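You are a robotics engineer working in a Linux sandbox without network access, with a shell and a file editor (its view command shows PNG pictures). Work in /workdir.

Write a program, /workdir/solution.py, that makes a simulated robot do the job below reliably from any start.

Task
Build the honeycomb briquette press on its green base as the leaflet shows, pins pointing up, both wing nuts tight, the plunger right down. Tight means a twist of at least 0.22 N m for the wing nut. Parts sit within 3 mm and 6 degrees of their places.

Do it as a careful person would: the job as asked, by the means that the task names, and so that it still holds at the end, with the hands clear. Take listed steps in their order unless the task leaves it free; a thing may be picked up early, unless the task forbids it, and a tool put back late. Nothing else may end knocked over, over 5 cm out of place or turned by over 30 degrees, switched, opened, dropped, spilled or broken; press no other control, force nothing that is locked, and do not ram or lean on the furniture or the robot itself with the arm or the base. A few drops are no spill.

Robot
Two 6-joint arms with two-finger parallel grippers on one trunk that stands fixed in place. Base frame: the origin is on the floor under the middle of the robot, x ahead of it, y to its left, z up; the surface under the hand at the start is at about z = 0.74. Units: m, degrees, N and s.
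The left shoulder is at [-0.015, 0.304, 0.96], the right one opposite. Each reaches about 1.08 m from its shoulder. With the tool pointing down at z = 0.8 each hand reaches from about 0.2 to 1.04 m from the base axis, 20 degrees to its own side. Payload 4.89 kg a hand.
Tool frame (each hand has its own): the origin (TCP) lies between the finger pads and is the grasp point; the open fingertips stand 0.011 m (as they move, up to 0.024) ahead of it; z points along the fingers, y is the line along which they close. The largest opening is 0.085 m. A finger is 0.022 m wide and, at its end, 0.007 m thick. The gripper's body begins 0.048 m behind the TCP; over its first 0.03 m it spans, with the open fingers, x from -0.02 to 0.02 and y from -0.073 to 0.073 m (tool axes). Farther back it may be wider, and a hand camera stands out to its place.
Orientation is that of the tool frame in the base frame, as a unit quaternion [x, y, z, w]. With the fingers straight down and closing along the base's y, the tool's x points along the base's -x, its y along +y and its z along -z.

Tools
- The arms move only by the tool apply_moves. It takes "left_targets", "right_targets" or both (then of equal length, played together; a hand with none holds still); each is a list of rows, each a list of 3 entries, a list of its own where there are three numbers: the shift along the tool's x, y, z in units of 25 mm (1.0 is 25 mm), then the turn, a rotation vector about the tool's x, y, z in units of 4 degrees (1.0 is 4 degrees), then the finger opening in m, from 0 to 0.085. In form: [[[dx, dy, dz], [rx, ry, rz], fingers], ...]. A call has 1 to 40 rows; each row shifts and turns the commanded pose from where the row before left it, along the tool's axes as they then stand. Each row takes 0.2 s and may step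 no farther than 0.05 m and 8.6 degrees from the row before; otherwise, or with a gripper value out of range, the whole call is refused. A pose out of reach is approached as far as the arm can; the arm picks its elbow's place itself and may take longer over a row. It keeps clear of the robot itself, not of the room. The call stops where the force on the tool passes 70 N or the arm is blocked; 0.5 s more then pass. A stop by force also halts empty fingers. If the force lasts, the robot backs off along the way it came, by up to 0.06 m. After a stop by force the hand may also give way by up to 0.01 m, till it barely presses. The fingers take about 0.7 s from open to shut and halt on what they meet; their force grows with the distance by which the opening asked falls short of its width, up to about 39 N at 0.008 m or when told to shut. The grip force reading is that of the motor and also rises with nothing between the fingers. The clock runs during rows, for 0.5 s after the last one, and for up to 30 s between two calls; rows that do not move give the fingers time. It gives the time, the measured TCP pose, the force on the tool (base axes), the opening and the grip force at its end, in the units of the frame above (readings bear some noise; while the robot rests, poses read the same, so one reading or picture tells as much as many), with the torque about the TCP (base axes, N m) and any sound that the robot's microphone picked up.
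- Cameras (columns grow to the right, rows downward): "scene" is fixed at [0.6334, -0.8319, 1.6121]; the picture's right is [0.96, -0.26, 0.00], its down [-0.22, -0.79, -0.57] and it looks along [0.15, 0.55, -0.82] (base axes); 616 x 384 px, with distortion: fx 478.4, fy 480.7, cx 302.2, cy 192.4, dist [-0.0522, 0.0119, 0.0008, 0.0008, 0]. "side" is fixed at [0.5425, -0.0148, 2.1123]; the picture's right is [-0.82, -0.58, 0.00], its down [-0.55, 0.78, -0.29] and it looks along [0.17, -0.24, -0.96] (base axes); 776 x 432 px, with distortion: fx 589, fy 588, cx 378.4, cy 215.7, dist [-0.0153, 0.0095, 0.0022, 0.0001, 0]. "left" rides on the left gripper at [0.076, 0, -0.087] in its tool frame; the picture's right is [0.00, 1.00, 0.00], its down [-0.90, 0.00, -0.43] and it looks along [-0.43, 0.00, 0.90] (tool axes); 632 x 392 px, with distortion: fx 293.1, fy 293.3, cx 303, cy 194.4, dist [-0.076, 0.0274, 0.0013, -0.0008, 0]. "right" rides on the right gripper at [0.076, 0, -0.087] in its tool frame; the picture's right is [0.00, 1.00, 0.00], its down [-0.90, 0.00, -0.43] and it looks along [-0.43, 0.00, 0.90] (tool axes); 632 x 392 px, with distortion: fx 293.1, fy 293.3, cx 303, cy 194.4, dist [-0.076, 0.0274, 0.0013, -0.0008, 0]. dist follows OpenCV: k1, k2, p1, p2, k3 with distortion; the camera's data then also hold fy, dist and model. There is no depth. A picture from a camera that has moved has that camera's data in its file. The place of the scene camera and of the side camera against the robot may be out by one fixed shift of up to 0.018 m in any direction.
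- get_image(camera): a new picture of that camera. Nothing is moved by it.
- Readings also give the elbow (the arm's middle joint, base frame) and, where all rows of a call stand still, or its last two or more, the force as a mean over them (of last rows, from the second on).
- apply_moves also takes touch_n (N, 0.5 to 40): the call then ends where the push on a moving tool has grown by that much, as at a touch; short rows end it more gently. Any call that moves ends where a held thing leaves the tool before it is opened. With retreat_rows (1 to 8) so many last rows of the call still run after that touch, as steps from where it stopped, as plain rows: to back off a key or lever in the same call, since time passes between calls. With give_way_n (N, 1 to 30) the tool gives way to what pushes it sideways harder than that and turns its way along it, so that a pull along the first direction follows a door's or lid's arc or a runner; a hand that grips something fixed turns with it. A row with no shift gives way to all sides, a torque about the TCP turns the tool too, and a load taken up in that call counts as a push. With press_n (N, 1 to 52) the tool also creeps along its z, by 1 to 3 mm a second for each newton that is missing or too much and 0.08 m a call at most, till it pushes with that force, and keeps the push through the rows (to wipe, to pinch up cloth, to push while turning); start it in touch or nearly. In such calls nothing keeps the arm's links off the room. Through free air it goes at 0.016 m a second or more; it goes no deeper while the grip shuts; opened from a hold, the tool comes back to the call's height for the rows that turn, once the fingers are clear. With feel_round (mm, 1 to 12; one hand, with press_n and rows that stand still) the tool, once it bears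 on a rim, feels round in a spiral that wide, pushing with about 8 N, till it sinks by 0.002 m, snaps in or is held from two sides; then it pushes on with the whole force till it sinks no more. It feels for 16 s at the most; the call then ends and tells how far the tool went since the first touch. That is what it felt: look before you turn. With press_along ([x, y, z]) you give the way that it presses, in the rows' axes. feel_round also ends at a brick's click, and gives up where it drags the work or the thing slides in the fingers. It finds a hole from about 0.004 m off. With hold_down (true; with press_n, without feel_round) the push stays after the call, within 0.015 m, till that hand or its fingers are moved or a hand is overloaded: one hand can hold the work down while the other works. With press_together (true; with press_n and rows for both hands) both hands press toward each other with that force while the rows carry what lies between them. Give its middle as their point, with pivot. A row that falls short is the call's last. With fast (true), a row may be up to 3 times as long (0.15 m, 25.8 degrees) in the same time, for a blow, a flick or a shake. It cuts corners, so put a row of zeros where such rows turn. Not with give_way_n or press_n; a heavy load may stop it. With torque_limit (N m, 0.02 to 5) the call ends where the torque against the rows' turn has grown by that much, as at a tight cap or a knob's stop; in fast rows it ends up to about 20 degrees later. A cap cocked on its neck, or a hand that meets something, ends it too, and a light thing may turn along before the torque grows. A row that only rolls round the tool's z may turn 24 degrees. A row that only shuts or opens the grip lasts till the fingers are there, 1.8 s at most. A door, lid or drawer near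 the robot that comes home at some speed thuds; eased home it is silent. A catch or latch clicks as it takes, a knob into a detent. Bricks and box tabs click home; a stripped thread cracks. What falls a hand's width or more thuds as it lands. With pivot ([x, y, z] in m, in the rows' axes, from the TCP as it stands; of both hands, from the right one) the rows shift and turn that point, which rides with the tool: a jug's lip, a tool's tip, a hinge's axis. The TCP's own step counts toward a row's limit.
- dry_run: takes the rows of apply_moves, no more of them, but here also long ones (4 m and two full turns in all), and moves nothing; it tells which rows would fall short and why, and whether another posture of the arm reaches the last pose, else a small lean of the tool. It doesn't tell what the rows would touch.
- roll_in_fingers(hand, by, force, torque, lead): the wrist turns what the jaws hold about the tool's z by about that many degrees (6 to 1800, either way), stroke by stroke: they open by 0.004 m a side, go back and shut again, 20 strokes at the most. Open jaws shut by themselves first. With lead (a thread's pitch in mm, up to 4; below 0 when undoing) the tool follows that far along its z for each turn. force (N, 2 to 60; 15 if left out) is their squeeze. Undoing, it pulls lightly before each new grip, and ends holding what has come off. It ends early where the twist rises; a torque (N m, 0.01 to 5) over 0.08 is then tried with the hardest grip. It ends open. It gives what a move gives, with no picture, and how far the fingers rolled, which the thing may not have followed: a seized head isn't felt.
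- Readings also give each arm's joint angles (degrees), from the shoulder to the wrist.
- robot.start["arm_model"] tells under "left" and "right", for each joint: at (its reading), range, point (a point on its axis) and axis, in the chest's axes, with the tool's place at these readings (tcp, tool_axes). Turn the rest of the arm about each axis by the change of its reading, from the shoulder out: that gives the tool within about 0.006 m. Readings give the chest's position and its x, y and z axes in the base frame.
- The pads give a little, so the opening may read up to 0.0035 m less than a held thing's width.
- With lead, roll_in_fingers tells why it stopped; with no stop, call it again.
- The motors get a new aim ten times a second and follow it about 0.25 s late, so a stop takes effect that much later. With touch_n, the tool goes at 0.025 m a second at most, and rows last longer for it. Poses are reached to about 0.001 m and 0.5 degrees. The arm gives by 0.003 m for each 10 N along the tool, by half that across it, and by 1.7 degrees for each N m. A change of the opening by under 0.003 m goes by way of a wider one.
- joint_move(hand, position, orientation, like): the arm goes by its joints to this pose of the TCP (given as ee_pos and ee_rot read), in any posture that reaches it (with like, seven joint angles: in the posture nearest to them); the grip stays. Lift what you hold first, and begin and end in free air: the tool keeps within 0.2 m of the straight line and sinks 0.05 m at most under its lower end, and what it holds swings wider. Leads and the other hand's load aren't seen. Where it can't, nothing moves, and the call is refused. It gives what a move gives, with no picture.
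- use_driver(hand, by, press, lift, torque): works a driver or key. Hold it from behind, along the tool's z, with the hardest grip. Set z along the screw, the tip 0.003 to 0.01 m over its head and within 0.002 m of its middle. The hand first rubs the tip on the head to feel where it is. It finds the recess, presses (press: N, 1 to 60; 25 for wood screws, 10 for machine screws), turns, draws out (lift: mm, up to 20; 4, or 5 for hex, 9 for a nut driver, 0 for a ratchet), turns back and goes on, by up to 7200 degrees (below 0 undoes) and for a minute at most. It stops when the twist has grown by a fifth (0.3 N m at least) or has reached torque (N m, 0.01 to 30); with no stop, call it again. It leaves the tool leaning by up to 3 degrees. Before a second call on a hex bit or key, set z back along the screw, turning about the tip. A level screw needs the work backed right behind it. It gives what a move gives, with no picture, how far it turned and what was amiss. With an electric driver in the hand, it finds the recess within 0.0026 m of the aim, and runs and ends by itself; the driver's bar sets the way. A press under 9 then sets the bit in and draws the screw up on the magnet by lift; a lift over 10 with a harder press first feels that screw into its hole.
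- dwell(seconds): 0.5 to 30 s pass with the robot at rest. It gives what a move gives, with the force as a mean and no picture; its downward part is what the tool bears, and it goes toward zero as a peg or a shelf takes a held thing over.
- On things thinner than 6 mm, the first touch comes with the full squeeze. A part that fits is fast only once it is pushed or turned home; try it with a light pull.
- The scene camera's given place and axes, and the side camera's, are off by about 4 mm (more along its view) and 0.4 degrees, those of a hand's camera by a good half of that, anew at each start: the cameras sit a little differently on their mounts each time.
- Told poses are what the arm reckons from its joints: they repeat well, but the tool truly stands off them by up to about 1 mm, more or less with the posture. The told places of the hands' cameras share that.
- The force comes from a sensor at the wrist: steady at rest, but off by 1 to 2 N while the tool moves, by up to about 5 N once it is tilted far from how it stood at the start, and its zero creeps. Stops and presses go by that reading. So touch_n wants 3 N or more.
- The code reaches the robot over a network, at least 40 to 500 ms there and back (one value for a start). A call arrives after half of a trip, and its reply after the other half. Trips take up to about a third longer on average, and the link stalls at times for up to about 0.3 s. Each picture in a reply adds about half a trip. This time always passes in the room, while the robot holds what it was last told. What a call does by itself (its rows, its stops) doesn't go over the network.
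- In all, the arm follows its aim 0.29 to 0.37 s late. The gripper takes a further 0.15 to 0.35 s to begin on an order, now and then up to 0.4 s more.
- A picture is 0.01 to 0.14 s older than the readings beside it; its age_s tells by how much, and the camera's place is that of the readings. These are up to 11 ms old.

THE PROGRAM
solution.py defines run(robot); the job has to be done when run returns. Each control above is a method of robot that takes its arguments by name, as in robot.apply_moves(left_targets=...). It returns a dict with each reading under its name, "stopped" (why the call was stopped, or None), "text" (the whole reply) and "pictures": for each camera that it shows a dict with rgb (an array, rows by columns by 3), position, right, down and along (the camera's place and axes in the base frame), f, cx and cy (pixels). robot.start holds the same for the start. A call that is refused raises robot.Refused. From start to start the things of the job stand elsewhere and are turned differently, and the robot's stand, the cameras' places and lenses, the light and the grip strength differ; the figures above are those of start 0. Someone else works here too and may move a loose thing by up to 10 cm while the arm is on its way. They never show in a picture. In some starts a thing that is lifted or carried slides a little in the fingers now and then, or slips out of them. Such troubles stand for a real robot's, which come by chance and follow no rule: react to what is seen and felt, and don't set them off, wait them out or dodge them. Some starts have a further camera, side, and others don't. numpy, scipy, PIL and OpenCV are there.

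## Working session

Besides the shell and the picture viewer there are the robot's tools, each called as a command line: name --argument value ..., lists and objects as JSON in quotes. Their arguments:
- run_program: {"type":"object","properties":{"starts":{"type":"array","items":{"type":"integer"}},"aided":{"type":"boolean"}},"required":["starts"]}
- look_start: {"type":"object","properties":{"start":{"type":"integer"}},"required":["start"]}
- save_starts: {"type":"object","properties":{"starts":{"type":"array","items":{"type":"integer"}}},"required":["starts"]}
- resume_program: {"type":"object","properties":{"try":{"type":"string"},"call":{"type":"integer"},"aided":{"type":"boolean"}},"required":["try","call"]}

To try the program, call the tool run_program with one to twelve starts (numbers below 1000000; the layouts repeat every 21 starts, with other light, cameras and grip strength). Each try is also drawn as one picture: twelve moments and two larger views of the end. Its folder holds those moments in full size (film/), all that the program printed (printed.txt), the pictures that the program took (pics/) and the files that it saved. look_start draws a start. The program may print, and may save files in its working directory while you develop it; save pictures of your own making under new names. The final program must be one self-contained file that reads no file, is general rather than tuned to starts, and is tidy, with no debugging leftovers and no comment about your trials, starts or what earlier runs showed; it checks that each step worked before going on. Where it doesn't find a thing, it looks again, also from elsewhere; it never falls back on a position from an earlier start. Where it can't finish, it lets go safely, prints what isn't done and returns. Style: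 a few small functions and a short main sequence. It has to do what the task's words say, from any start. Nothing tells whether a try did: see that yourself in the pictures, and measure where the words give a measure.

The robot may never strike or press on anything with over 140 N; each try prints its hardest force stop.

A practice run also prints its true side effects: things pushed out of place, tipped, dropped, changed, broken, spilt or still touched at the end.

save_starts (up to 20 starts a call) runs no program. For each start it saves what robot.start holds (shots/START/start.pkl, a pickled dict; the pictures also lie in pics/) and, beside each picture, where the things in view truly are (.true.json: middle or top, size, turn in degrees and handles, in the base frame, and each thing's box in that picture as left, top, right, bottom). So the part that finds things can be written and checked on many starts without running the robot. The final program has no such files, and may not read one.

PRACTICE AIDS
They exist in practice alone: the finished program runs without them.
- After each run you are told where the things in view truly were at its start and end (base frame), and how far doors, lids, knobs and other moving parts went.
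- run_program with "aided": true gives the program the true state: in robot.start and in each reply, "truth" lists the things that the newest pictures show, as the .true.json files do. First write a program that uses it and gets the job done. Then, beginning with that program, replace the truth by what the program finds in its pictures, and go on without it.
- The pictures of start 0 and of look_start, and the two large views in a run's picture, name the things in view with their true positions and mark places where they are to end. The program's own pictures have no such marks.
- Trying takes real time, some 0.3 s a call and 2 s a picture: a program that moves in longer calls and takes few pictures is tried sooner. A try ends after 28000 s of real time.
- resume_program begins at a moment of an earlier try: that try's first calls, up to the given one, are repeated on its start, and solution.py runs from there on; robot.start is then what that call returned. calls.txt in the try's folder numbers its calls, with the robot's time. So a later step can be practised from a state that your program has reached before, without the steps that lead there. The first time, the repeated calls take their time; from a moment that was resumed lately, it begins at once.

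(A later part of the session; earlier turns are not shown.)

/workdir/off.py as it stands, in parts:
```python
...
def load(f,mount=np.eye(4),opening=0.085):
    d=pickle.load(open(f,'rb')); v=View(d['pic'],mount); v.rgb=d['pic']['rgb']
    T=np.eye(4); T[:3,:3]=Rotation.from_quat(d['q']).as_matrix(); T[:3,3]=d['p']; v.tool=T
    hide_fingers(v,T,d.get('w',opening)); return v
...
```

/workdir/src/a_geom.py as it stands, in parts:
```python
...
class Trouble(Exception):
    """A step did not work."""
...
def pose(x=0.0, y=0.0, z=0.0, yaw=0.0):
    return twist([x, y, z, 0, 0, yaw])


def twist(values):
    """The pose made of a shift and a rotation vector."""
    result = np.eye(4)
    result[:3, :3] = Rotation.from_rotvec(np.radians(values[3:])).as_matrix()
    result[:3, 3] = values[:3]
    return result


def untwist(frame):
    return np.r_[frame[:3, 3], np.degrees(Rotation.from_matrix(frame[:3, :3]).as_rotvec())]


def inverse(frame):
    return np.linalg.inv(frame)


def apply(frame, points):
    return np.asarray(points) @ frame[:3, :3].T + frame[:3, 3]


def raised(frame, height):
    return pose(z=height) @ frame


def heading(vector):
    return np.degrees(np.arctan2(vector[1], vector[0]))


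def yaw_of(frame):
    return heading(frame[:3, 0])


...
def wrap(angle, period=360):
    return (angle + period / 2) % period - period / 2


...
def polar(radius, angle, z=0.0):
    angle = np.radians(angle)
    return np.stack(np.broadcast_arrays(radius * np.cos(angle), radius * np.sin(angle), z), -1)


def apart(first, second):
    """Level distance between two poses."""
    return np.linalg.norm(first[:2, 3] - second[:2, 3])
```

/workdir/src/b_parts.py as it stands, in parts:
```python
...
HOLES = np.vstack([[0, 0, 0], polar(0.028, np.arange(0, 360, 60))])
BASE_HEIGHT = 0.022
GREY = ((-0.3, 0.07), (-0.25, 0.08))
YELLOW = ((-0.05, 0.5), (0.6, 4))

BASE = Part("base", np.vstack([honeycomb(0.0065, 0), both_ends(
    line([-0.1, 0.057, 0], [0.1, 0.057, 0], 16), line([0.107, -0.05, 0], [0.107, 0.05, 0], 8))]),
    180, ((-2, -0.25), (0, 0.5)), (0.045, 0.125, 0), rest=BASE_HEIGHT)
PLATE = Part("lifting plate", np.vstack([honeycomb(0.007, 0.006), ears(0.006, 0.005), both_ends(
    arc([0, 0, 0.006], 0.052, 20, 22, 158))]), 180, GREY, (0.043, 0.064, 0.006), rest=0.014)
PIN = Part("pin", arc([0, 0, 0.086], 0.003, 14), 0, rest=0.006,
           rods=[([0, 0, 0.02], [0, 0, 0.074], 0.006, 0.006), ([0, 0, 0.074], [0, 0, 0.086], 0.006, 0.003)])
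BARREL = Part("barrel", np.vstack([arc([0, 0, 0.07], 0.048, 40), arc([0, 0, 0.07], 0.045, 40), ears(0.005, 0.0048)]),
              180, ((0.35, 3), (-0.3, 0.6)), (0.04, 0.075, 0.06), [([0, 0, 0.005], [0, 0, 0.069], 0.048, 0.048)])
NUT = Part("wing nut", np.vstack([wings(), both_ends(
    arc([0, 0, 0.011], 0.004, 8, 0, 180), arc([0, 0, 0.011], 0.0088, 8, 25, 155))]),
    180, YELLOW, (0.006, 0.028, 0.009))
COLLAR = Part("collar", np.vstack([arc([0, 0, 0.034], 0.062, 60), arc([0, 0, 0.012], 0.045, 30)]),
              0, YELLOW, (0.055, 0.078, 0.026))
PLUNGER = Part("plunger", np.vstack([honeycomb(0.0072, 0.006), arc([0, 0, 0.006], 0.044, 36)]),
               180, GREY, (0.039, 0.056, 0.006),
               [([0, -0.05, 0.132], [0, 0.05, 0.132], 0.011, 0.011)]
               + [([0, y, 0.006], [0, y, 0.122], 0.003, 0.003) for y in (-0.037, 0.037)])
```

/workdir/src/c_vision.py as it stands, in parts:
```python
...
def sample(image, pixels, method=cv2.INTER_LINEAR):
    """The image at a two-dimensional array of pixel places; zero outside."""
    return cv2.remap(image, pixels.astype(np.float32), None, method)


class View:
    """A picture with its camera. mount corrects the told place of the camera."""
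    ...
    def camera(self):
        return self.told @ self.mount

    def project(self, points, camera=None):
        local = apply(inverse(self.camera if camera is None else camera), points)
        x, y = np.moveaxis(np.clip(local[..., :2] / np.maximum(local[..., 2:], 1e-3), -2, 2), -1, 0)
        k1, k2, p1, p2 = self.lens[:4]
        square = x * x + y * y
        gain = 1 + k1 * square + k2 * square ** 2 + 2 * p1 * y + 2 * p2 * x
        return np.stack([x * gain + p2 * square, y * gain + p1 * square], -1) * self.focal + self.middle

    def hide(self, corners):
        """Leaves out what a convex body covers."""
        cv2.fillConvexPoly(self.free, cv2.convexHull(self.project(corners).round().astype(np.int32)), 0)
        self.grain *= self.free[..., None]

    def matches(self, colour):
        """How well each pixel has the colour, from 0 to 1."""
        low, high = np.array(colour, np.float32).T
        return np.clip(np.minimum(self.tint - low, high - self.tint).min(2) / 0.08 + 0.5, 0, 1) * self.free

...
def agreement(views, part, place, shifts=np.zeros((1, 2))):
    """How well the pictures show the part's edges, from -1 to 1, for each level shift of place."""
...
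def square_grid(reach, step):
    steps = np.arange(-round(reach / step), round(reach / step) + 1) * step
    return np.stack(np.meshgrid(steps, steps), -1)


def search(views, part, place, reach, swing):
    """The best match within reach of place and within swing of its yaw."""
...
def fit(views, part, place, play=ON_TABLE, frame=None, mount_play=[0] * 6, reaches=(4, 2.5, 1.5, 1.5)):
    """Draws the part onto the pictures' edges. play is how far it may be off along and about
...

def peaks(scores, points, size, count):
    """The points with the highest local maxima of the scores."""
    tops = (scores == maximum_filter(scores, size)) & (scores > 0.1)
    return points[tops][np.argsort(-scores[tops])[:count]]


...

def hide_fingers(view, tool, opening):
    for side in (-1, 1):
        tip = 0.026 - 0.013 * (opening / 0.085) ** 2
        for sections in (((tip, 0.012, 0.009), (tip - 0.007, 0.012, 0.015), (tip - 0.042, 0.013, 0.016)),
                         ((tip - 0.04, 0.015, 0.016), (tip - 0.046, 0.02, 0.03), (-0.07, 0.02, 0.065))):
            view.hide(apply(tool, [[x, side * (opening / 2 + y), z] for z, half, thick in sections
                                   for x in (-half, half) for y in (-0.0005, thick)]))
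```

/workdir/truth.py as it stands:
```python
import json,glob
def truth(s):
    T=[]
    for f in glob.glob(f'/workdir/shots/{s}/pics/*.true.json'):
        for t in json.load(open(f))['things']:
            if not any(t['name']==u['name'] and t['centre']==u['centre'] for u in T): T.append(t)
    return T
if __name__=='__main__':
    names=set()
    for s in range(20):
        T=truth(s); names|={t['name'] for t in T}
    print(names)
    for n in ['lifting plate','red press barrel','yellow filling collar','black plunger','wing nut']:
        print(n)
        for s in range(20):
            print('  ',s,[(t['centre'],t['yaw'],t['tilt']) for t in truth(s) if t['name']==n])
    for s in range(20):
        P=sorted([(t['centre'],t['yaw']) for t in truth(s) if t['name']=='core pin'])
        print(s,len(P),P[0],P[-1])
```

View /workdir/v/a.png

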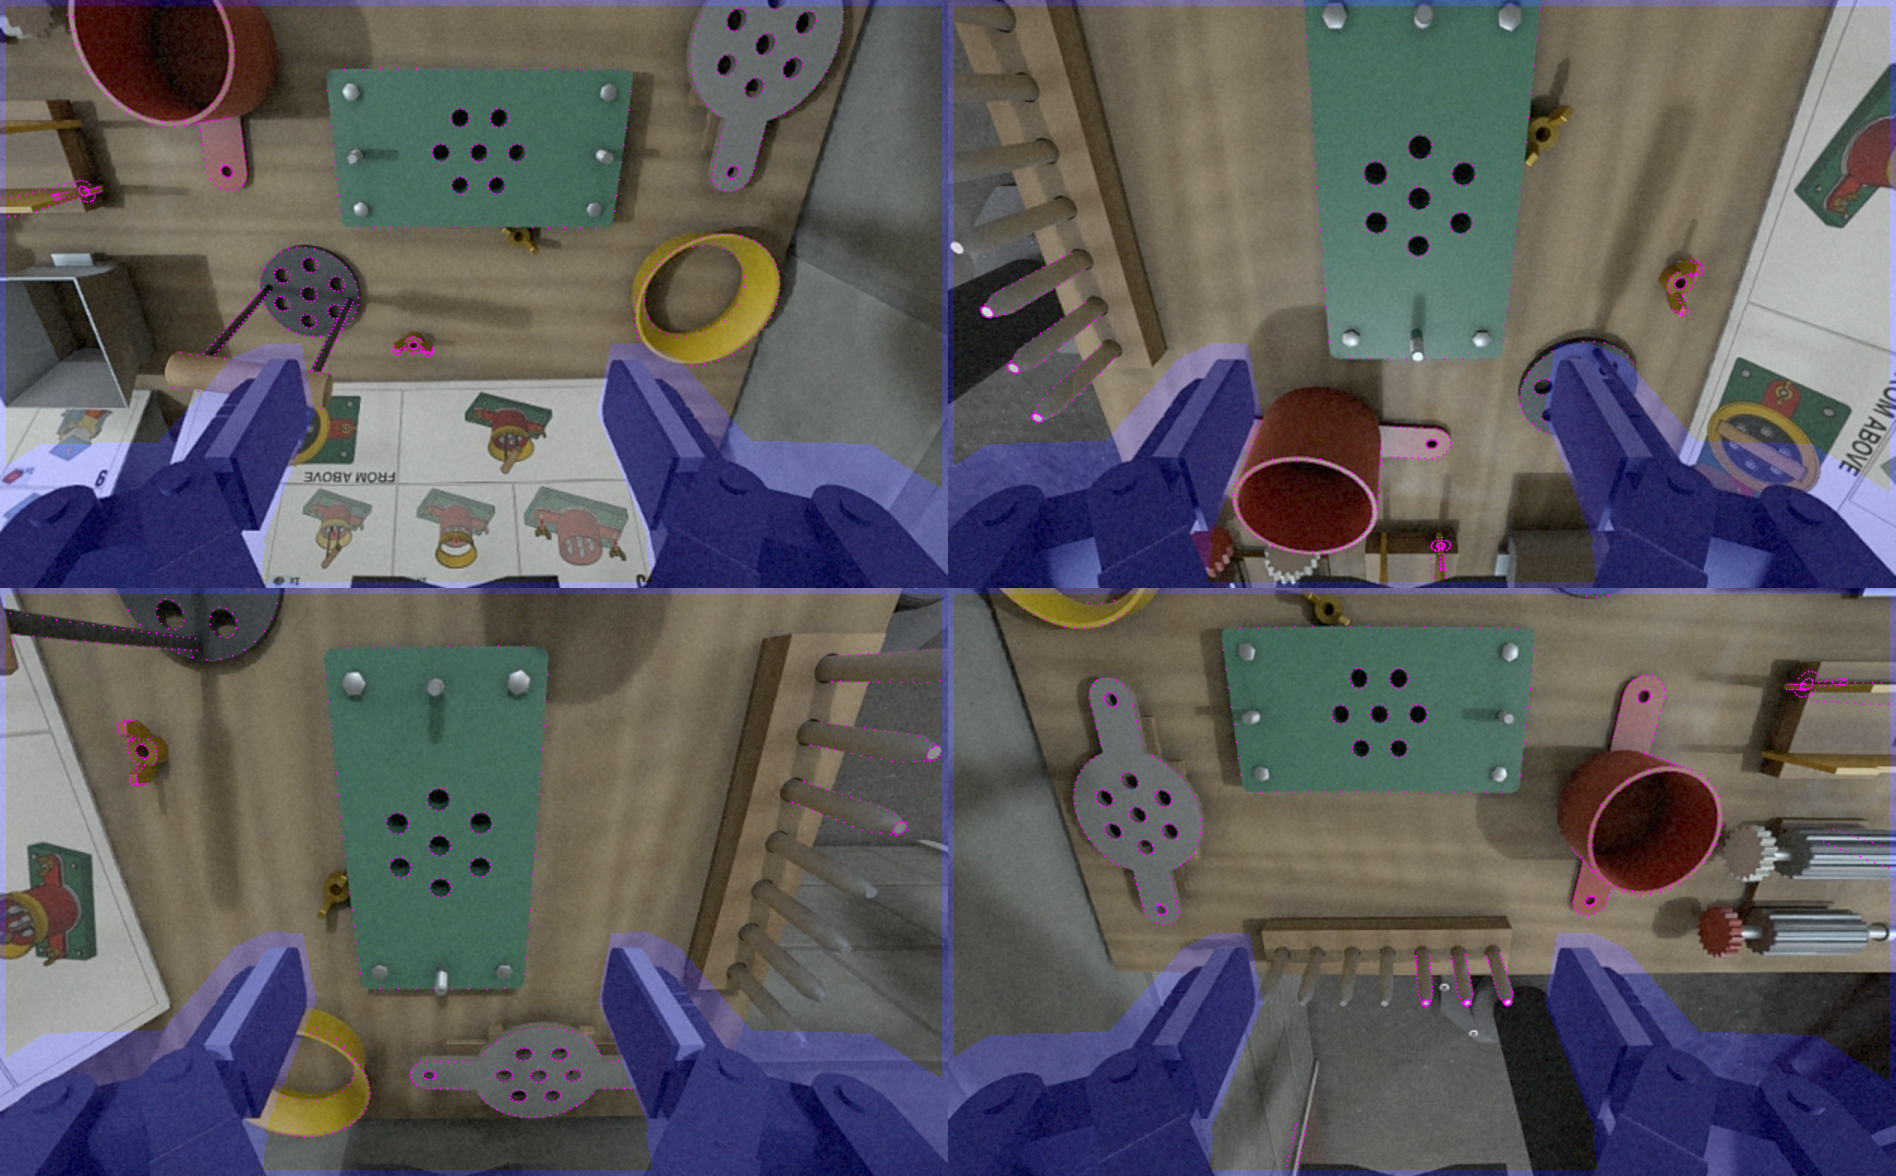

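```bash
cd /workdir && python3 - <<'E'
s=open('src/c_vision.py').read()
a=s.index('def peaks('); b=s.index('def hide_fingers')
s=s[:a]+'''def colour_map(views, part, place, reach):
    """Cells around place and how much the pictures have a patch of the part's colour and size there."""
    inner, outer, height = part.patch
    cells = square_grid(reach + outer, 0.003) + place[:2, 3]
    points = np.dstack([cells, np.full(cells.shape[:2], place[2, 3] + height)])
    pixels = [view.project(points) for view in views]
    colour = sum(sample(view.matches(part.colour), at) for view, at in zip(views, pixels))
    colour /= sum(sample(view.free, at) for view, at in zip(views, pixels)) + 0.5
    radii = np.linalg.norm(square_grid(outer + 0.003, 0.003), axis=2)
    inside, outside = (abs(radii - radius) < 0.003 for radius in (inner, outer))
    scores = cv2.filter2D(colour, -1, inside / inside.sum() - outside / outside.sum())
    return cells, scores * (np.linalg.norm(cells - place[:2, 3], axis=2) <= reach)


def edge_map(views, part, place, reach):
    """The same for a round part without a colour of its own, by its edges alone."""
    shifts = square_grid(0.02, 0.002)
    scores = np.block([[agreement(views, part, pose(*tile) @ place, shifts.reshape(-1, 2)).reshape(shifts.shape[:2])
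                        for tile in row] for row in square_grid(reach, 0.042)])
    return square_grid((len(scores) - 1) * 0.001, 0.002) + place[:2, 3], scores


def find(views, part, place, reach, count=3):
    """Upright parts within reach of place, at its height: (score, pose), the best first."""
    cells, scores = (colour_map if part.colour else edge_map)(views, part, place, reach)
    tops = (scores == maximum_filter(scores, 9)) & (scores > 0.1)
    results = []
    for k in np.argsort(-scores[tops])[:count]:
        spot = pose(*cells[tops][k], place[2, 3])
        spot = fit(views, part, search(views, part, spot, 0.009 if part.colour else 0.002, part.period / 2))
        results.append((agreement(views, part, spot)[0], spot, scores[tops][k]))
    results.sort(key=lambda result: -result[0])
    return [result for k, result in enumerate(results)
            if all(apart(result[1], other[1]) > 0.012 for other in results[:k])]


def find_rack(views, place, reach):
    """The row of pins that fits the pictures best: (score, poses from one end to the other)."""
    cells, scores = edge_map(views, PIN, place, reach)
    rows, columns = np.indices(scores.shape)
    grid, scores, best = np.dstack([columns, rows]), np.clip(scores, 0, 0.4).astype(np.float32), (0, [])
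    for yaw in np.arange(0, 180, 0.75):
        slots = polar(RACK_PITCH * np.arange(-3, 4), yaw)[:, :2]
        total = np.mean([sample(scores, grid + slot / 0.002) for slot in slots], axis=0)
        if total.max() > best[0]:
            middle = cells.reshape(-1, 2)[total.argmax()]
            best = total.max(), [pose(*(middle + slot), place[2, 3], yaw) for slot in slots]
    return best


'''+s[b:]
open('src/c_vision.py','w').write(s)
s=open('src/b_parts.py').read()
s=s.replace("BASE_HEIGHT = 0.022\n","BASE_HEIGHT = 0.022\nRACK_PITCH = 0.032\n")
open('src/b_parts.py','w').write(s)
E
cat > t1.py <<'E'
from off import *
import sys
for s in map(int,sys.argv[1:]):
    V=[load(f'runs/005_start{s}/{n}.pkl') for n in 'h-45 h-135 l-135 l-45 l45 l135 h135 h45'.split()]
    t=time.time(); T=truth(s)
    r=find(V,BASE,pose(*V[2].tool[:2,3],0.762),0.1,1); B=r[0][1]
    B=fit(V,BASE,B,mount_play=[.003]*3+[.4]*3,reaches=(6,4,2.5,1.5,1.5))
    print('START',s,'base %.2f'%r[0][0],agreement(V,BASE,B),untwist(B),untwist(V[0].mount),'%.1fs'%(time.time()-t))
    items=[(BASE,B)]
    for part,name,n in ((PLATE,'lifting plate',1),(PIN,'core pin',7),(BARREL,'red press barrel',1),(NUT,'wing nut',2),(COLLAR,'yellow filling collar',1),(PLUNGER,'black plunger',1)):
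        t=time.time(); out=[]
        if part is PIN:
            q,L=find_rack(V,pose(*B[:2,3],0.74+part.rest),0.33); out.append('%.2f'%q); L=[fit(V,PIN,P) for P in L]; r=[(agreement(V,PIN,P)[0],P,0) for P in L]
        else: r=find(V,part,pose(*B[:2,3],0.74+part.rest),0.36,12 if part is NUT else 2)
        for q,P,c in r[:n+3*(part is NUT)]:
            tt=min([u for u in T if u['name']==name],key=lambda u:np.hypot(*(P[:2,3]-u['centre'][:2])))
            out.append('%.2f/%.2f(%.1f %.1f %.0f)'%(q,c,*(1e3*(P[:2,3]-tt['centre'][:2])),wrap(yaw_of(P)-tt['yaw'],part.period or 1e-9))); items.append((part,P))
        print('  ',part.name,*out,'%.1fs'%(time.time()-t))
E
(python3 t1.py 0 1 2 3 4 5 > o1.txt &  python3 t1.py 6 7 8 9 10 11 > o2.txt; wait); cat o1.txt o2.txt | cut -c1-220
```

```text
START 0 base 0.87 [0.8764] [ 0.8128 -0.3746  0.762   0.      0.     45.017 ] [-0.0002 -0.      0.0005  0.0651  0.0084  0.1732] 0.7s
   lifting plate 0.82/0.77(-0.9 -0.4 -0) 1.1s
   pin 0.38 0.53/0.00(-0.1 0.1 0) 0.64/0.00(-0.1 -0.3 -0) 0.65/0.00(-0.9 0.3 -0) 0.60/0.00(-0.5 -0.2 0) 0.57/0.00(-0.4 0.6 -0) 0.50/0.00(0.1 -0.1 -0) 0.43/0.00(-0.7 -0.6 0) 4.1s
   barrel 0.83/0.67(-0.4 -0.3 0) 1.6s
   wing nut 0.50/0.93(-0.6 0.3 -1) 0.44/0.77(-263.7 -109.5 -74) 0.43/0.91(-0.3 0.0 -0) 0.41/0.80(-227.7 -148.0 -64) 0.36/0.63(177.3 188.0 85) 0.9s
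   collar 0.87/0.81(-0.5 -0.8 0) 0.2s
   plunger 0.78/0.85(-0.7 -0.5 -0) 1.8s
START 1 base 0.79 [0.8792] [ 0.8484 -0.3394  0.762   0.      0.     44.9511] [-0.     -0.0013  0.0046 -0.0664  0.0831  0.151 ] 0.7s
   lifting plate 0.79/0.69(-0.4 -0.8 -0) 1.0s
   pin 0.36 0.70/0.00(-0.4 0.3 0) 0.64/0.00(-0.3 0.3 -0) 0.60/0.00(-0.6 0.5 0) 0.53/0.00(-0.3 0.3 -0) 0.50/0.00(-0.6 0.6 -0) 0.45/0.00(-0.5 0.5 -0) 0.42/0.00(0.4 0.7 0) 4.0s
   barrel 0.85/0.72(-1.1 -0.6 0) 1.5s
   wing nut 0.47/0.93(-0.3 -0.8 1) 0.41/0.72(-250.3 -175.2 -69) 0.40/0.31(-306.0 -156.1 -84) 0.39/0.77(-0.5 -0.2 -0) 0.36/0.40(-262.5 -194.4 -72) 0.8s
   collar 0.84/0.83(0.5 -1.6 -0) 0.2s
   plunger 0.75/0.81(-0.2 -0.7 1) 1.7s
START 2 base 0.47 [0.876] [ 0.8131 -0.375   0.762   0.      0.     45.085 ] [ 0.0017  0.0013 -0.002  -0.1501  0.0567 -0.0345] 0.6s
   lifting plate 0.81/0.74(-1.0 -0.8 -0) 1.0s
   pin 0.36 0.57/0.00(0.3 -0.4 0) 0.62/0.00(0.0 -0.1 0) 0.60/0.00(-0.3 -0.6 -0) 0.57/0.00(-0.5 -0.3 -0) 0.53/0.00(-0.9 0.1 -0) 0.43/0.00(0.0 -0.7 0) 0.34/0.00(-0.1 -0.6 -0) 3.7s
   barrel 0.84/0.74(-0.8 -1.1 0) 1.7s
   wing nut 0.48/0.91(-0.5 -0.7 0) 0.46/0.92(-0.1 -0.2 0) 0.41/0.59(-322.6 -154.2 -7) 0.37/0.61(76.7 55.4 -78) 0.37/0.60(-284.1 -190.4 3) 0.9s
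   collar 0.86/0.84(-0.4 -1.8 -0) 0.2s
   plunger 0.75/0.86(-1.0 -1.7 0) 1.7s
START 3 base 0.72 [0.8729] [ 0.8138 -0.3746  0.762   0.      0.     44.9564] [-0.0018 -0.0016  0.002  -0.0695  0.0482  0.0592] 0.7s
   lifting plate 0.83/0.76(0.3 -0.5 -0) 1.1s
   pin 0.38 0.71/0.00(0.9 -0.3 -0) 0.67/0.00(0.8 0.5 -0) 0.64/0.00(0.7 0.6 0) 0.61/0.00(0.9 0.6 0) 0.53/0.00(0.1 0.4 0) 0.48/0.00(0.1 0.4 -0) 0.43/0.00(0.2 0.2 0) 3.5s
   barrel 0.80/0.73(-0.1 0.5 -1) 1.4s
   wing nut 0.44/0.92(0.5 0.2 -1) 0.42/0.71(-286.6 -126.7 44) 0.40/0.90(0.2 -0.6 -1) 0.38/0.58(137.5 38.1 -60) 0.35/0.62(123.8 155.7 -31) 0.8s
   collar 0.86/0.83(1.1 -0.7 -0) 0.2s
   plunger 0.74/0.73(0.5 -1.0 -1) 1.5s
START 4 base 0.57 [0.8764] [ 0.8135 -0.3745  0.762   0.      0.     45.0589] [-0.0016 -0.0005 -0.0008 -0.3095 -0.1109  0.2949] 0.6s
   lifting plate 0.83/0.77(0.3 -0.5 0) 0.9s
   pin 0.37 0.68/0.00(0.1 0.1 0) 0.63/0.00(0.1 0.4 -0) 0.56/0.00(-0.0 -0.2 -0) 0.54/0.00(-0.1 0.1 0) 0.49/0.00(-0.2 0.3 -0) 0.43/0.00(0.7 -0.5 -0) 0.41/0.00(0.4 -0.1 -0) 3.5s
   barrel 0.82/0.68(0.3 -0.4 -0) 1.5s
   wing nut 0.44/0.89(0.2 0.0 -0) 0.43/0.87(0.2 0.1 0) 0.43/0.34(-293.9 -95.4 -71) 0.42/0.31(-318.7 -123.3 -69) 0.42/0.52(-257.2 -133.3 -61) 0.8s
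   collar 0.86/0.83(0.8 -0.8 0) 0.2s
   plunger 0.76/0.81(0.6 -1.0 -0) 1.6s
START 5 base 0.84 [0.8695] [ 0.849  -0.3394  0.762   0.      0.     44.9675] [ 0.0001 -0.001   0.0008 -0.0439  0.0697 -0.0533] 0.6s
   lifting plate 0.81/0.75(0.8 0.1 0) 1.0s
   pin 0.32 0.63/0.00(0.7 -0.6 -0) 0.59/0.00(0.7 -0.5 -0) 0.56/0.00(0.4 -0.9 -0) 0.48/0.00(0.6 0.1 -0) 0.42/0.00(-0.0 -0.0 0) 0.33/0.00(0.3 -0.0 0) 0.33/0.00(0.8 -0.6 0) 3.5s
   barrel 0.81/0.79(0.4 -0.3 -0) 1.4s
   wing nut 0.53/0.90(0.7 -0.9 0) 0.45/0.73(-289.3 -83.4 11) 0.39/0.65(-327.1 -46.6 -0) 0.37/0.87(0.2 -0.8 -0) 0.35/0.32(-26.6 -141.7 70) 0.8s
   collar 0.84/0.81(1.4 -0.8 -0) 0.2s
   plunger 0.74/0.82(0.3 -0.8 1) 1.6s
START 6 base 0.85 [0.8816] [ 0.8131 -0.3743  0.762   0.      0.     45.0854] [-0.0003  0.0002  0.0001 -0.0431 -0.0433  0.0005] 0.7s
   lifting plate 0.84/0.70(-0.8 0.1 -0) 1.1s
   pin 0.38 0.57/0.00(-1.4 -0.0 -0) 0.59/0.00(-0.4 -0.2 -0) 0.58/0.00(-0.3 -0.1 -0) 0.57/0.00(-0.8 -0.3 -0) 0.53/0.00(-0.5 -0.5 0) 0.47/0.00(-0.1 0.3 -0) 0.42/0.00(-0.7 0.3 -0) 4.1s
   barrel 0.74/0.70(1.8 1.4 -1) 1.7s
   wing nut 0.55/0.90(0.1 0.1 -1) 0.46/0.91(-0.1 0.2 0) 0.36/0.61(-276.0 -88.9 10) 0.36/0.76(-238.1 -127.0 23) 0.34/0.34(59.2 -165.7 85) 0.9s
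   collar 0.89/0.89(1.2 -0.0 0) 0.2s
   plunger 0.76/0.75(0.7 -0.6 0) 1.6s
START 7 base 0.81 [0.8718] [ 0.8133 -0.3743  0.762   0.      0.     45.0829] [ 0.0015 -0.0011 -0.0009 -0.2272 -0.086  -0.0853] 0.7s
   lifting plate 0.81/0.74(-0.3 0.0 0) 1.0s
   pin 0.39 0.61/0.00(0.6 0.3 -0) 0.67/0.00(0.5 0.1 -0) 0.65/0.00(0.3 -0.1 0) 0.63/0.00(0.2 -0.3 -0) 0.58/0.00(0.3 0.3 -0) 0.53/0.00(0.2 0.2 -0) 0.48/0.00(0.0 -0.0 -0) 3.9s
   barrel 0.82/0.73(0.2 -0.6 1) 1.5s
   wing nut 0.43/0.91(0.3 0.5 -1) 0.42/0.57(152.6 46.1 -58) 0.36/0.72(-233.4 -90.5 -1) 0.34/0.87(-0.1 0.6 1) 0.34/0.63(126.6 162.0 -34) 0.8s
   collar 0.87/0.85(0.8 -0.6 0) 0.2s
   plunger 0.74/0.81(-0.1 -1.2 0) 1.6s
START 8 base 0.79 [0.8597] [ 0.7778 -0.4101  0.762   0.      0.     45.0299] [-0.0009 -0.0011  0.0016 -0.3159  0.0696  0.0794] 0.6s
   lifting plate 0.79/0.75(-0.1 -1.1 0) 0.9s
   pin 0.36 0.65/0.00(-0.2 0.5 -0) 0.60/0.00(-0.7 -0.0 -0) 0.56/0.00(-0.2 -0.4 -0) 0.51/0.00(-0.6 0.2 0) 0.46/0.00(-0.1 -0.3 0) 0.41/0.00(-0.4 0.1 -0) 0.38/0.00(-0.1 0.2 -0) 3.9s
   barrel 0.81/0.75(-0.1 -0.7 -0) 1.4s
   wing nut 0.53/0.92(-0.4 -0.5 -0) 0.43/0.69(-268.8 -106.4 -35) 0.40/0.92(-0.5 0.2 -1) 0.37/0.63(111.6 181.2 -9) 0.37/0.71(-226.4 -150.4 -50) 0.8s
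   collar 0.86/0.79(0.7 -0.9 0) 0.2s
   plunger 0.73/0.86(-0.7 -0.8 1) 1.6s
START 9 base 0.81 [0.8814] [ 0.8139 -0.3753  0.762   0.      0.     44.75  ] [-0.0001  0.0003  0.002  -0.0314 -0.0384  0.1134] 0.6s
   lifting plate 0.81/0.75(1.6 -1.4 -0) 0.9s
   pin 0.37 0.62/0.00(0.7 -0.4 -0) 0.63/0.00(0.5 -0.5 -0) 0.57/0.00(1.2 -0.7 0) 0.53/0.00(0.6 -0.8 -0) 0.49/0.00(1.3 -0.1 0) 0.43/0.00(0.7 -0.0 -0) 0.38/0.00(1.4 -0.5 -0) 3.4s
   barrel 0.81/0.80(0.5 0.5 -0) 1.5s
   wing nut 0.46/0.90(0.1 -0.9 -1) 0.45/0.91(1.1 -1.3 -0) 0.43/0.65(-240.1 -175.5 -26) 0.39/0.66(-276.8 -136.8 -40) 0.35/0.63(70.6 129.3 -82) 0.8s
   collar 0.87/0.83(1.3 -2.3 -0) 0.2s
   plunger 0.75/0.84(-0.5 -1.2 -1) 1.7s
START 10 base 0.81 [0.8786] [ 0.8132 -0.3745  0.762   0.      0.     45.0009] [ 0.0005 -0.0014  0.0045 -0.1173 -0.0721  0.0474] 0.7s
   lifting plate 0.82/0.76(0.0 -0.4 -0) 1.0s
   pin 0.36 0.64/0.00(0.2 -0.6 0) 0.57/0.00(-0.2 -0.3 -0) 0.57/0.00(-0.1 -0.2 0) 0.52/0.00(0.0 -0.2 0) 0.48/0.00(0.5 -0.4 0) 0.39/0.00(0.3 0.0 -0) 0.36/0.00(-0.5 0.3 -0) 3.7s
   barrel 0.84/0.75(-0.1 0.4 -0) 1.4s
   wing nut 0.50/0.92(0.1 -0.2 -0) 0.46/0.92(0.0 -0.4 -1) 0.45/0.65(-310.9 -95.3 13) 0.45/0.74(-274.0 -132.8 24) 0.38/0.60(124.3 159.1 -30) 0.7s
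   collar 0.87/0.77(0.2 -0.6 0) 0.1s
   plunger 0.77/0.82(-0.1 -0.5 0) 1.5s
START 11 base 0.50 [0.8687] [ 0.7785 -0.4098  0.762   0.      0.     44.8656] [ 0.0017 -0.0006  0.0037 -0.1085  0.11    0.0423] 0.6s
   lifting plate 0.81/0.72(1.3 0.3 0) 0.9s
   pin 0.36 0.63/0.00(0.8 0.7 0) 0.62/0.00(0.9 0.5 0) 0.59/0.00(1.1 0.3 -0) 0.58/0.00(0.3 1.0 0) 0.53/0.00(0.5 0.7 0) 0.46/0.00(0.7 0.4 -0) 0.42/0.00(0.8 0.2 0) 3.7s
   barrel 0.83/0.72(0.2 1.0 -1) 1.5s
   wing nut 0.44/0.90(0.2 -0.1 1) 0.42/0.79(-296.8 -235.3 40) 0.40/0.86(0.3 0.2 -0) 0.39/0.59(62.7 54.0 13) 0.38/0.68(-334.5 -198.5 29) 0.8s
   collar 0.88/0.84(1.0 -1.4 -0) 0.2s
   plunger 0.76/0.81(-0.6 -0.4 -0) 1.6s
```

```bash
cd /workdir && python3 - <<'E'
s=open('src/c_vision.py').read()
s=s[:s.index('def hide_fingers')]
s+='''def fingertip(opening):
    """How far the fingertips stand ahead of the TCP."""
    return np.sqrt(0.0575 ** 2 - (opening / 2 - 0.0057) ** 2) - 0.0335


def hide_fingers(view, tool, opening):
    tip = fingertip(opening) + 0.001
    for side in (-1, 1):
        for sections in (((tip, 0.012, 0.009), (tip - 0.007, 0.012, 0.015), (tip - 0.042, 0.013, 0.016)),
                         ((tip - 0.04, 0.015, 0.016), (tip - 0.046, 0.02, 0.03), (-0.07, 0.02, 0.065))):
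            view.hide(apply(tool, [[x, side * (opening / 2 + y), z] for z, half, thick in sections
                                   for x in (-half, half) for y in (-0.0005, thick)]))

'''
s=s.replace("results.append((agreement(views, part, spot)[0], spot, scores[tops][k]))","results.append(((agreement(views, part, spot)[0] + scores[tops][k]) / 2, spot))")
open('src/c_vision.py','w').write(s)
E
cat > src/d_hand.py <<'E'

# ---------------------------------------------------------------- the hand

DOWN = np.diag([-1.0, 1, -1, 1])    # fingers down, closing along y, the camera on the -x side
SHOULDER = np.array([0.06, -0.42, 0.96])
CRUISE = 0.985                      # TCP height that clears everything on the table


def wrist_roll(tool):
    """The hand's yaw, counted from the middle of the wrist's range."""
    return wrap(heading(-tool[:3, 0]) - heading(tool[:3, 3] - SHOULDER) + 10)


def stretch(tool):
    """How far the arm reaches out to this pose."""
    return np.linalg.norm(apply(tool, [0, 0, -0.242]) + [0, 0, -0.02] - SHOULDER)


def between(start, goal, step):
    """Poses on the straight way to goal; the wrist rolls the way round that its range allows."""
    turn = wrist_roll(goal) - wrist_roll(start)
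    turn += wrap(heading(-goal[:3, 0]) - heading(-start[:3, 0]) - turn)
    lean = untwist(inverse(start) @ pose(yaw=-turn) @ goal)[3:]
    way = goal[:3, 3] - start[:3, 3]
    count = int(np.ceil(max(np.linalg.norm(way) / step, (abs(turn) + np.linalg.norm(lean)) / 8, 1)))
    path = []
    for share in np.arange(1, count + 1) / count:
        path.append(pose(yaw=share * turn) @ start @ twist(np.r_[0, 0, 0, share * lean]))
        path[-1][:3, 3] = start[:3, 3] + share * way
    return path


class Hand:
    """The right arm with its fingers and camera."""

    def __init__(self, robot):
        self.robot, self.mount, self.opening = robot, np.eye(4), 0.085
        self.note(robot.start)

    def note(self, reply):
        """Takes in a reply's readings; tells whether the call ran to its end."""
        self.tool = pose(*reply["right_ee_pos"])
        self.tool[:3, :3] = Rotation.from_quat(reply["right_ee_rot"]).as_matrix()
        self.width = reply["right_gripper_width"]
        self.force, self.torque = np.array(reply["right_force"]), np.array(reply["right_ft_torque"])
        return not reply.get("stopped")

    def follow(self, path, **options):
        steps = [untwist(inverse(a) @ b) for a, b in zip([self.tool] + path, path)]
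        rows = [[list(step[:3] / 0.025), list(step[3:] / 4), self.opening] for step in steps]
        return all(self.note(self.robot.apply_moves(right_targets=rows[k:k + 40], **options))
                   for k in range(0, len(rows), 40))

    def move(self, *goals, step=0.03, **options):
        path = [self.tool]
        for goal in goals:
            path += between(path[-1], goal, step)
        return self.follow(path[1:] + path[-1:], **options)

    def rise(self, height, **options):
        return self.move(raised(self.tool, height), **options)

    def travel(self, goal, height=CRUISE):
        """Up, across and down to goal."""
        height = max(height, goal[2, 3]) if apart(goal, self.tool) > 0.02 else goal[2, 3]
        height = max(height, self.tool[2, 3])
        if not self.move(*[raised(place, height - place[2, 3]) for place in (self.tool, goal)], goal):
            raise Trouble("the arm was stopped on its way")

    def settle(self, goal):
        """Ends right on goal. The last steps are downward ones, as tiny corrections alone are not followed."""
        for height in (0.008, 0.004, 0):
            self.move(raised(goal, height))

    def fingers(self, opening):
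        self.opening = opening
        self.follow([self.tool] * 2)
        self.follow([self.tool] * 2)

    def look(self):
        reply = self.robot.get_image(camera="right")
        view = View(reply["pictures"]["right"], self.mount)
        hide_fingers(view, self.tool, self.width)
        return view

E
cat > src/e_job.py <<'E'

# ---------------------------------------------------------------- the job

def rough_base(start):
    views = [View(picture) for picture in start["pictures"].values()]
    cells, scores = colour_map(views, BASE, pose(0.6, -0.2, 0.74 + BASE_HEIGHT), 0.7)
    return pose(*cells.reshape(-1, 2)[scores.argmax()], 0.74 + BASE_HEIGHT)


def survey(hand, place):
    views = []
    for yaw, ahead, height in ([(y, 0.04, 0.25) for y in (-45, -135)] + [(y, 0, 0.16) for y in (-135, -45, 45, 135)]
                               + [(y, 0.04, 0.25) for y in (135, 45)]):
        hand.move(pose(*place[:3, 3], yaw) @ pose(ahead, 0, height) @ DOWN)
        views.append(hand.look())
    return views


def find_base(hand):
    place = rough_base(hand.robot.start)
    views = survey(hand, place)
    base = find(views, BASE, place, 0.1, 1)[0][1]
    base = base @ pose(yaw=wrap(yaw_of(base), 180) - yaw_of(base))
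    options = dict(mount_play=[0.003] * 3 + [0.4] * 3, reaches=(6, 4, 2.5, 1.5, 1.5))
    base = fit(views, BASE, base, **options)
    hand.fingers(0)
    spot = base @ pose(0.055, 0, fingertip(0)) @ DOWN
    hand.move(raised(spot, 0.06), raised(spot, 0.008))
    hand.move(raised(spot, -0.01), step=0.001, touch_n=4)
    base = fit(views, BASE, raised(base, hand.tool[2, 3] - spot[2, 3]), **options)
    hand.rise(0.1)
    hand.mount = views[0].mount
    log('base', untwist(base), untwist(hand.mount))
    return base, views


IN_HAND = [0.002, 0.001, 0.001, 1, 3, 1]


def relook(hand, part, place, grasp, height, opening):
    hand.opening = opening
    hand.travel(raised(place @ grasp, height))
    views = [hand.look()]
    new = fit(views, part, search(views, part, place, 0.004, 3))
    log('relook', part.name, agreement(views, part, new), mm(inverse(place) @ new))
    return new


def in_hand(hand, part, grip, play=IN_HAND):
    views = [hand.look()]
    place = fit(views, part, hand.tool @ grip, play, hand.tool)
    new = inverse(hand.tool) @ place
    log('in hand', part.name, agreement(views, part, place), mm(new @ inverse(grip)), 'w', hand.width, 'F', hand.force, hand.torque)
    return new


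def pick(hand, part, place, grasp, opening, height=0.08, lift=0.04):
    place = relook(hand, part, place, grasp, height, opening)
    goal = place @ grasp
    hand.settle(raised(goal, 0.035))
    hand.move(goal, step=0.004, touch_n=8)
    hand.fingers(0)
    grip = inverse(hand.tool) @ place
    hand.rise(lift, step=0.008)
    return in_hand(hand, part, grip)


def put(hand, part, seat, grip, entry, opening, above=0.02):
    hand.travel(raised(seat, entry + above) @ inverse(grip))
    grip = in_hand(hand, part, grip)
    goal = seat @ inverse(grip)
    hand.settle(raised(goal, entry + 0.004))
    hand.move(raised(goal, -0.004), step=0.001, touch_n=6)
    log('put', part.name, 'left', mm(inverse(goal) @ hand.tool), hand.force)
    hand.look()
    hand.fingers(opening)
    hand.rise(0.06, step=0.01)
    views = [hand.look()]
    place = fit(views, part, seat, [0.003] * 3 + [2] * 3)
    log('placed', part.name, agreement(views, part, place), mm(inverse(seat) @ place))


def run(robot):
    hand = Hand(robot)
    base, views = find_base(hand)
    table = raised(base, -BASE_HEIGHT)
    plate = find(views, PLATE, raised(table, PLATE.rest), 0.36)[0][1]
    grasp = pose(0.066, 0, 0.001 + fingertip(0.032)) @ DOWN
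    plate = min((plate, plate @ pose(yaw=180)), key=lambda p: stretch(p @ grasp))
    grip = pick(hand, PLATE, plate, grasp, 0.046)
    put(hand, PLATE, base, grip, 0.026, 0.042)
    slots = find_rack(views, raised(table, PIN.rest), 0.33)[1]
    for slot, hole, yaw in zip(slots, HOLES, (30, 30, -90, -30, 30, -90, 30)):
        grip = pick(hand, PIN, fit(views, PIN, slot), pose(z=0.061 + fingertip(0.012)) @ DOWN, 0.026, 0.06)
        put(hand, PIN, base @ pose(*hole[:2], -0.018, yaw), grip, 0.024, 0.016, 0.07)
    barrel = find(views, BARREL, table, 0.36)[0][1]
    grasp = pose(0, 0.0462, 0.05 + fingertip(0.003)) @ DOWN
    barrel = min((barrel, barrel @ pose(yaw=180)), key=lambda p: abs(wrist_roll(p @ grasp)))
    grip = pick(hand, BARREL, barrel, grasp, 0.02)
    put(hand, BARREL, raised(base, 0.006), grip, 0.066, 0.008)
    hand.travel(raised(base, 0.25) @ DOWN)
    hand.look()
E
cat > dev_tail.py <<'E'


# ---- development wrapper
import pickle, traceback, os
np.set_printoptions(precision=4, suppress=True, linewidth=200)
_LOG = []
def log(*a):
    _LOG.append(' '.join(str(x) for x in a))
def mm(T):
    d = untwist(T); return '[%.1f %.1f %.1f | %.1f %.1f %.1f]' % (*(d[:3] * 1e3), *d[3:])
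class _Spy:
    def __init__(s, r): s.r = r; s.start = r.start; s.n = 0; s.last = r.start
    def __getattr__(s, name):
        f = getattr(s.r, name)
        def g(**k):
            s.n += 1
            out = f(**k)
            if name == 'get_image':
                pic = out['pictures'][k['camera']]; L = s.last
                pickle.dump(dict(pic=pic, p=L['right_ee_pos'], q=L['right_ee_rot'], w=L['right_gripper_width'], mount=_H[0].mount if _H else None), open('p%03d.pkl' % s.n, 'wb'))
                log('  #%d picture' % s.n)
            elif name == 'dry_run': log('  #%d dry' % s.n, out['text'][:200])
            else:
                s.last = out
                o = {a: b for a, b in k.items() if a != 'right_targets'}
                extra = [l for l in out['text'].split('\n') if not l.startswith(('left_', 'right_', 'chest', 'time'))]
                log('  #%d' % s.n, name[:5], len(k.get('right_targets', [])), o or '', 't%.1f' % out['time'], out['right_ee_pos'], 'F', out['right_force'], 'T', out['right_ft_torque'], 'w', out['right_gripper_width'], out['right_gripper_force'], 'q6', out['right_joint angles'][-1], ' '.join(extra)[:260])
            return out
        return g
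_H = []
_init = Hand.__init__
def _init2(self, robot): _init(self, robot); _H.append(self)
Hand.__init__ = _init2
_run = run
def run(robot):
    try: _run(_Spy(robot))
    except Exception:
        log(traceback.format_exc()); print(traceback.format_exc()[-600:])
    finally: open('log.txt', 'w').write('\n'.join(_LOG) + '\n')
E
cat > mk.sh <<'E'
#!/bin/bash
# mk.sh [extra files] : development build
cd /workdir; cat src/*.py "$@" dev_tail.py > solution.py; python3 -m py_compile solution.py
E
chmod +x mk.sh; ./mk.sh; python3 - <<'E'
import pickle,glob
exec(open('/workdir/solution.py').read())
for s in range(20):
    st=pickle.load(open(f'/workdir/shots/{s}/start.pkl','rb')); print(s,rough_base(st)[:2,3],list(st['pictures']))
E
```

```text
0 [ 0.81  -0.383] ['scene', 'right', 'left', 'side']
1 [ 0.84  -0.338] ['scene', 'right', 'left', 'side']
2 [ 0.801 -0.383] ['scene', 'right', 'left', 'side']
3 [ 0.807 -0.371] ['scene', 'right', 'left', 'side']
4 [ 0.807 -0.38 ] ['scene', 'right', 'left', 'side']
5 [ 0.84  -0.332] ['scene', 'right', 'left', 'side']
6 [ 0.849 -0.332] ['scene', 'right', 'left', 'side']
7 [ 0.807 -0.365] ['scene', 'right', 'left', 'side']
8 [ 0.768 -0.413] ['scene', 'right', 'left', 'side']
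9 [ 0.813 -0.371] ['scene', 'right', 'left', 'side']
10 [ 0.801 -0.38 ] ['scene', 'right', 'left', 'side']
11 [ 0.774 -0.416] ['scene', 'right', 'left', 'side']
12 [ 0.804 -0.371] ['scene', 'right', 'left', 'side']
13 [ 0.801 -0.377] ['scene', 'right', 'left', 'side']
14 [ 0.801 -0.386] ['scene', 'right', 'left', 'side']
15 [ 0.807 -0.371] ['scene', 'right', 'left', 'side']
16 [ 0.843 -0.35 ] ['scene', 'right', 'left', 'side']
17 [ 0.816 -0.377] ['scene', 'right', 'left', 'side']
18 [ 0.81  -0.383] ['scene', 'right', 'left', 'side']
19 [ 0.81  -0.383] ['scene', 'right', 'left', 'side']
```

run_program --starts '[0]'

```text
start 0: the program ran to its end; ended at 394 s after 213 calls; force stops 0; side effects: none; picture: runs/006_start0/film.png
truly, at the start (base frame, m): lifting plate middle [0.904, -0.194, 0.757], turned -49.0 degrees; core pin middle [0.737, -0.202, 0.789], turned -121.0 degrees; core pin middle [0.72, -0.23, 0.789], turned -121.0 degrees; core pin middle [0.704, -0.258, 0.789], turned -121.0 degrees; core pin middle [0.688, -0.285, 0.789], turned -121.0 degrees; core pin middle [0.672, -0.313, 0.789], turned -121.0 degrees; core pin middle [0.655, -0.34, 0.789], turned -121.0 degrees; core pin middle [0.639, -0.368, 0.789], turned -121.0 degrees; red press barrel middle [0.568, -0.453, 0.775], turned -41.0 degrees; yellow filling collar middle [1.022, -0.346, 0.757], turned -137.0 degrees; black plunger middle [0.756, -0.549, 0.811], turned -155.0 degrees; wing nut middle [0.887, -0.553, 0.752], turned -119.0 degrees; wing nut middle [0.832, -0.473, 0.752], turned -66.0 degrees; red geared roller middle [0.409, -0.523, 0.769], turned -45.0 degrees; white geared roller middle [0.472, -0.57, 0.769], turned 135.0 degrees; roller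 cradle middle [0.441, -0.546, 0.746], turned -135.0 degrees
truly, at the end (base frame, m): lifting plate middle [0.813, -0.375, 0.765], turned -135.0 degrees; core pin middle [0.841, -0.382, 0.791], turned -105.0 degrees; core pin middle [0.821, -0.402, 0.791], turned 134.0 degrees; core pin middle [0.794, -0.395, 0.791], turned -105.0 degrees; core pin middle [0.786, -0.368, 0.791], turned -165.0 degrees; core pin middle [0.807, -0.347, 0.791], turned 135.0 degrees; core pin middle [0.833, -0.354, 0.791], turned -105.0 degrees; core pin middle [0.814, -0.374, 0.791], turned -106.0 degrees; red press barrel middle [0.637, -0.446, 0.775], turned -47.0 degrees; yellow filling collar middle [1.022, -0.346, 0.757], turned -137.0 degrees; black plunger middle [0.756, -0.549, 0.811], turned -155.0 degrees; wing nut middle [0.887, -0.553, 0.752], turned -119.0 degrees; wing nut middle [0.832, -0.473, 0.752], turned -66.0 degrees; pin block middle [0.688, -0.285, 0.752], turned -121.0 degrees; plate rest middle [0.904, -0.194, 0.747], turned -139.0 degrees; press leaflet middle [1.063, -0.581, 0.873], turned -133.0 degrees
```

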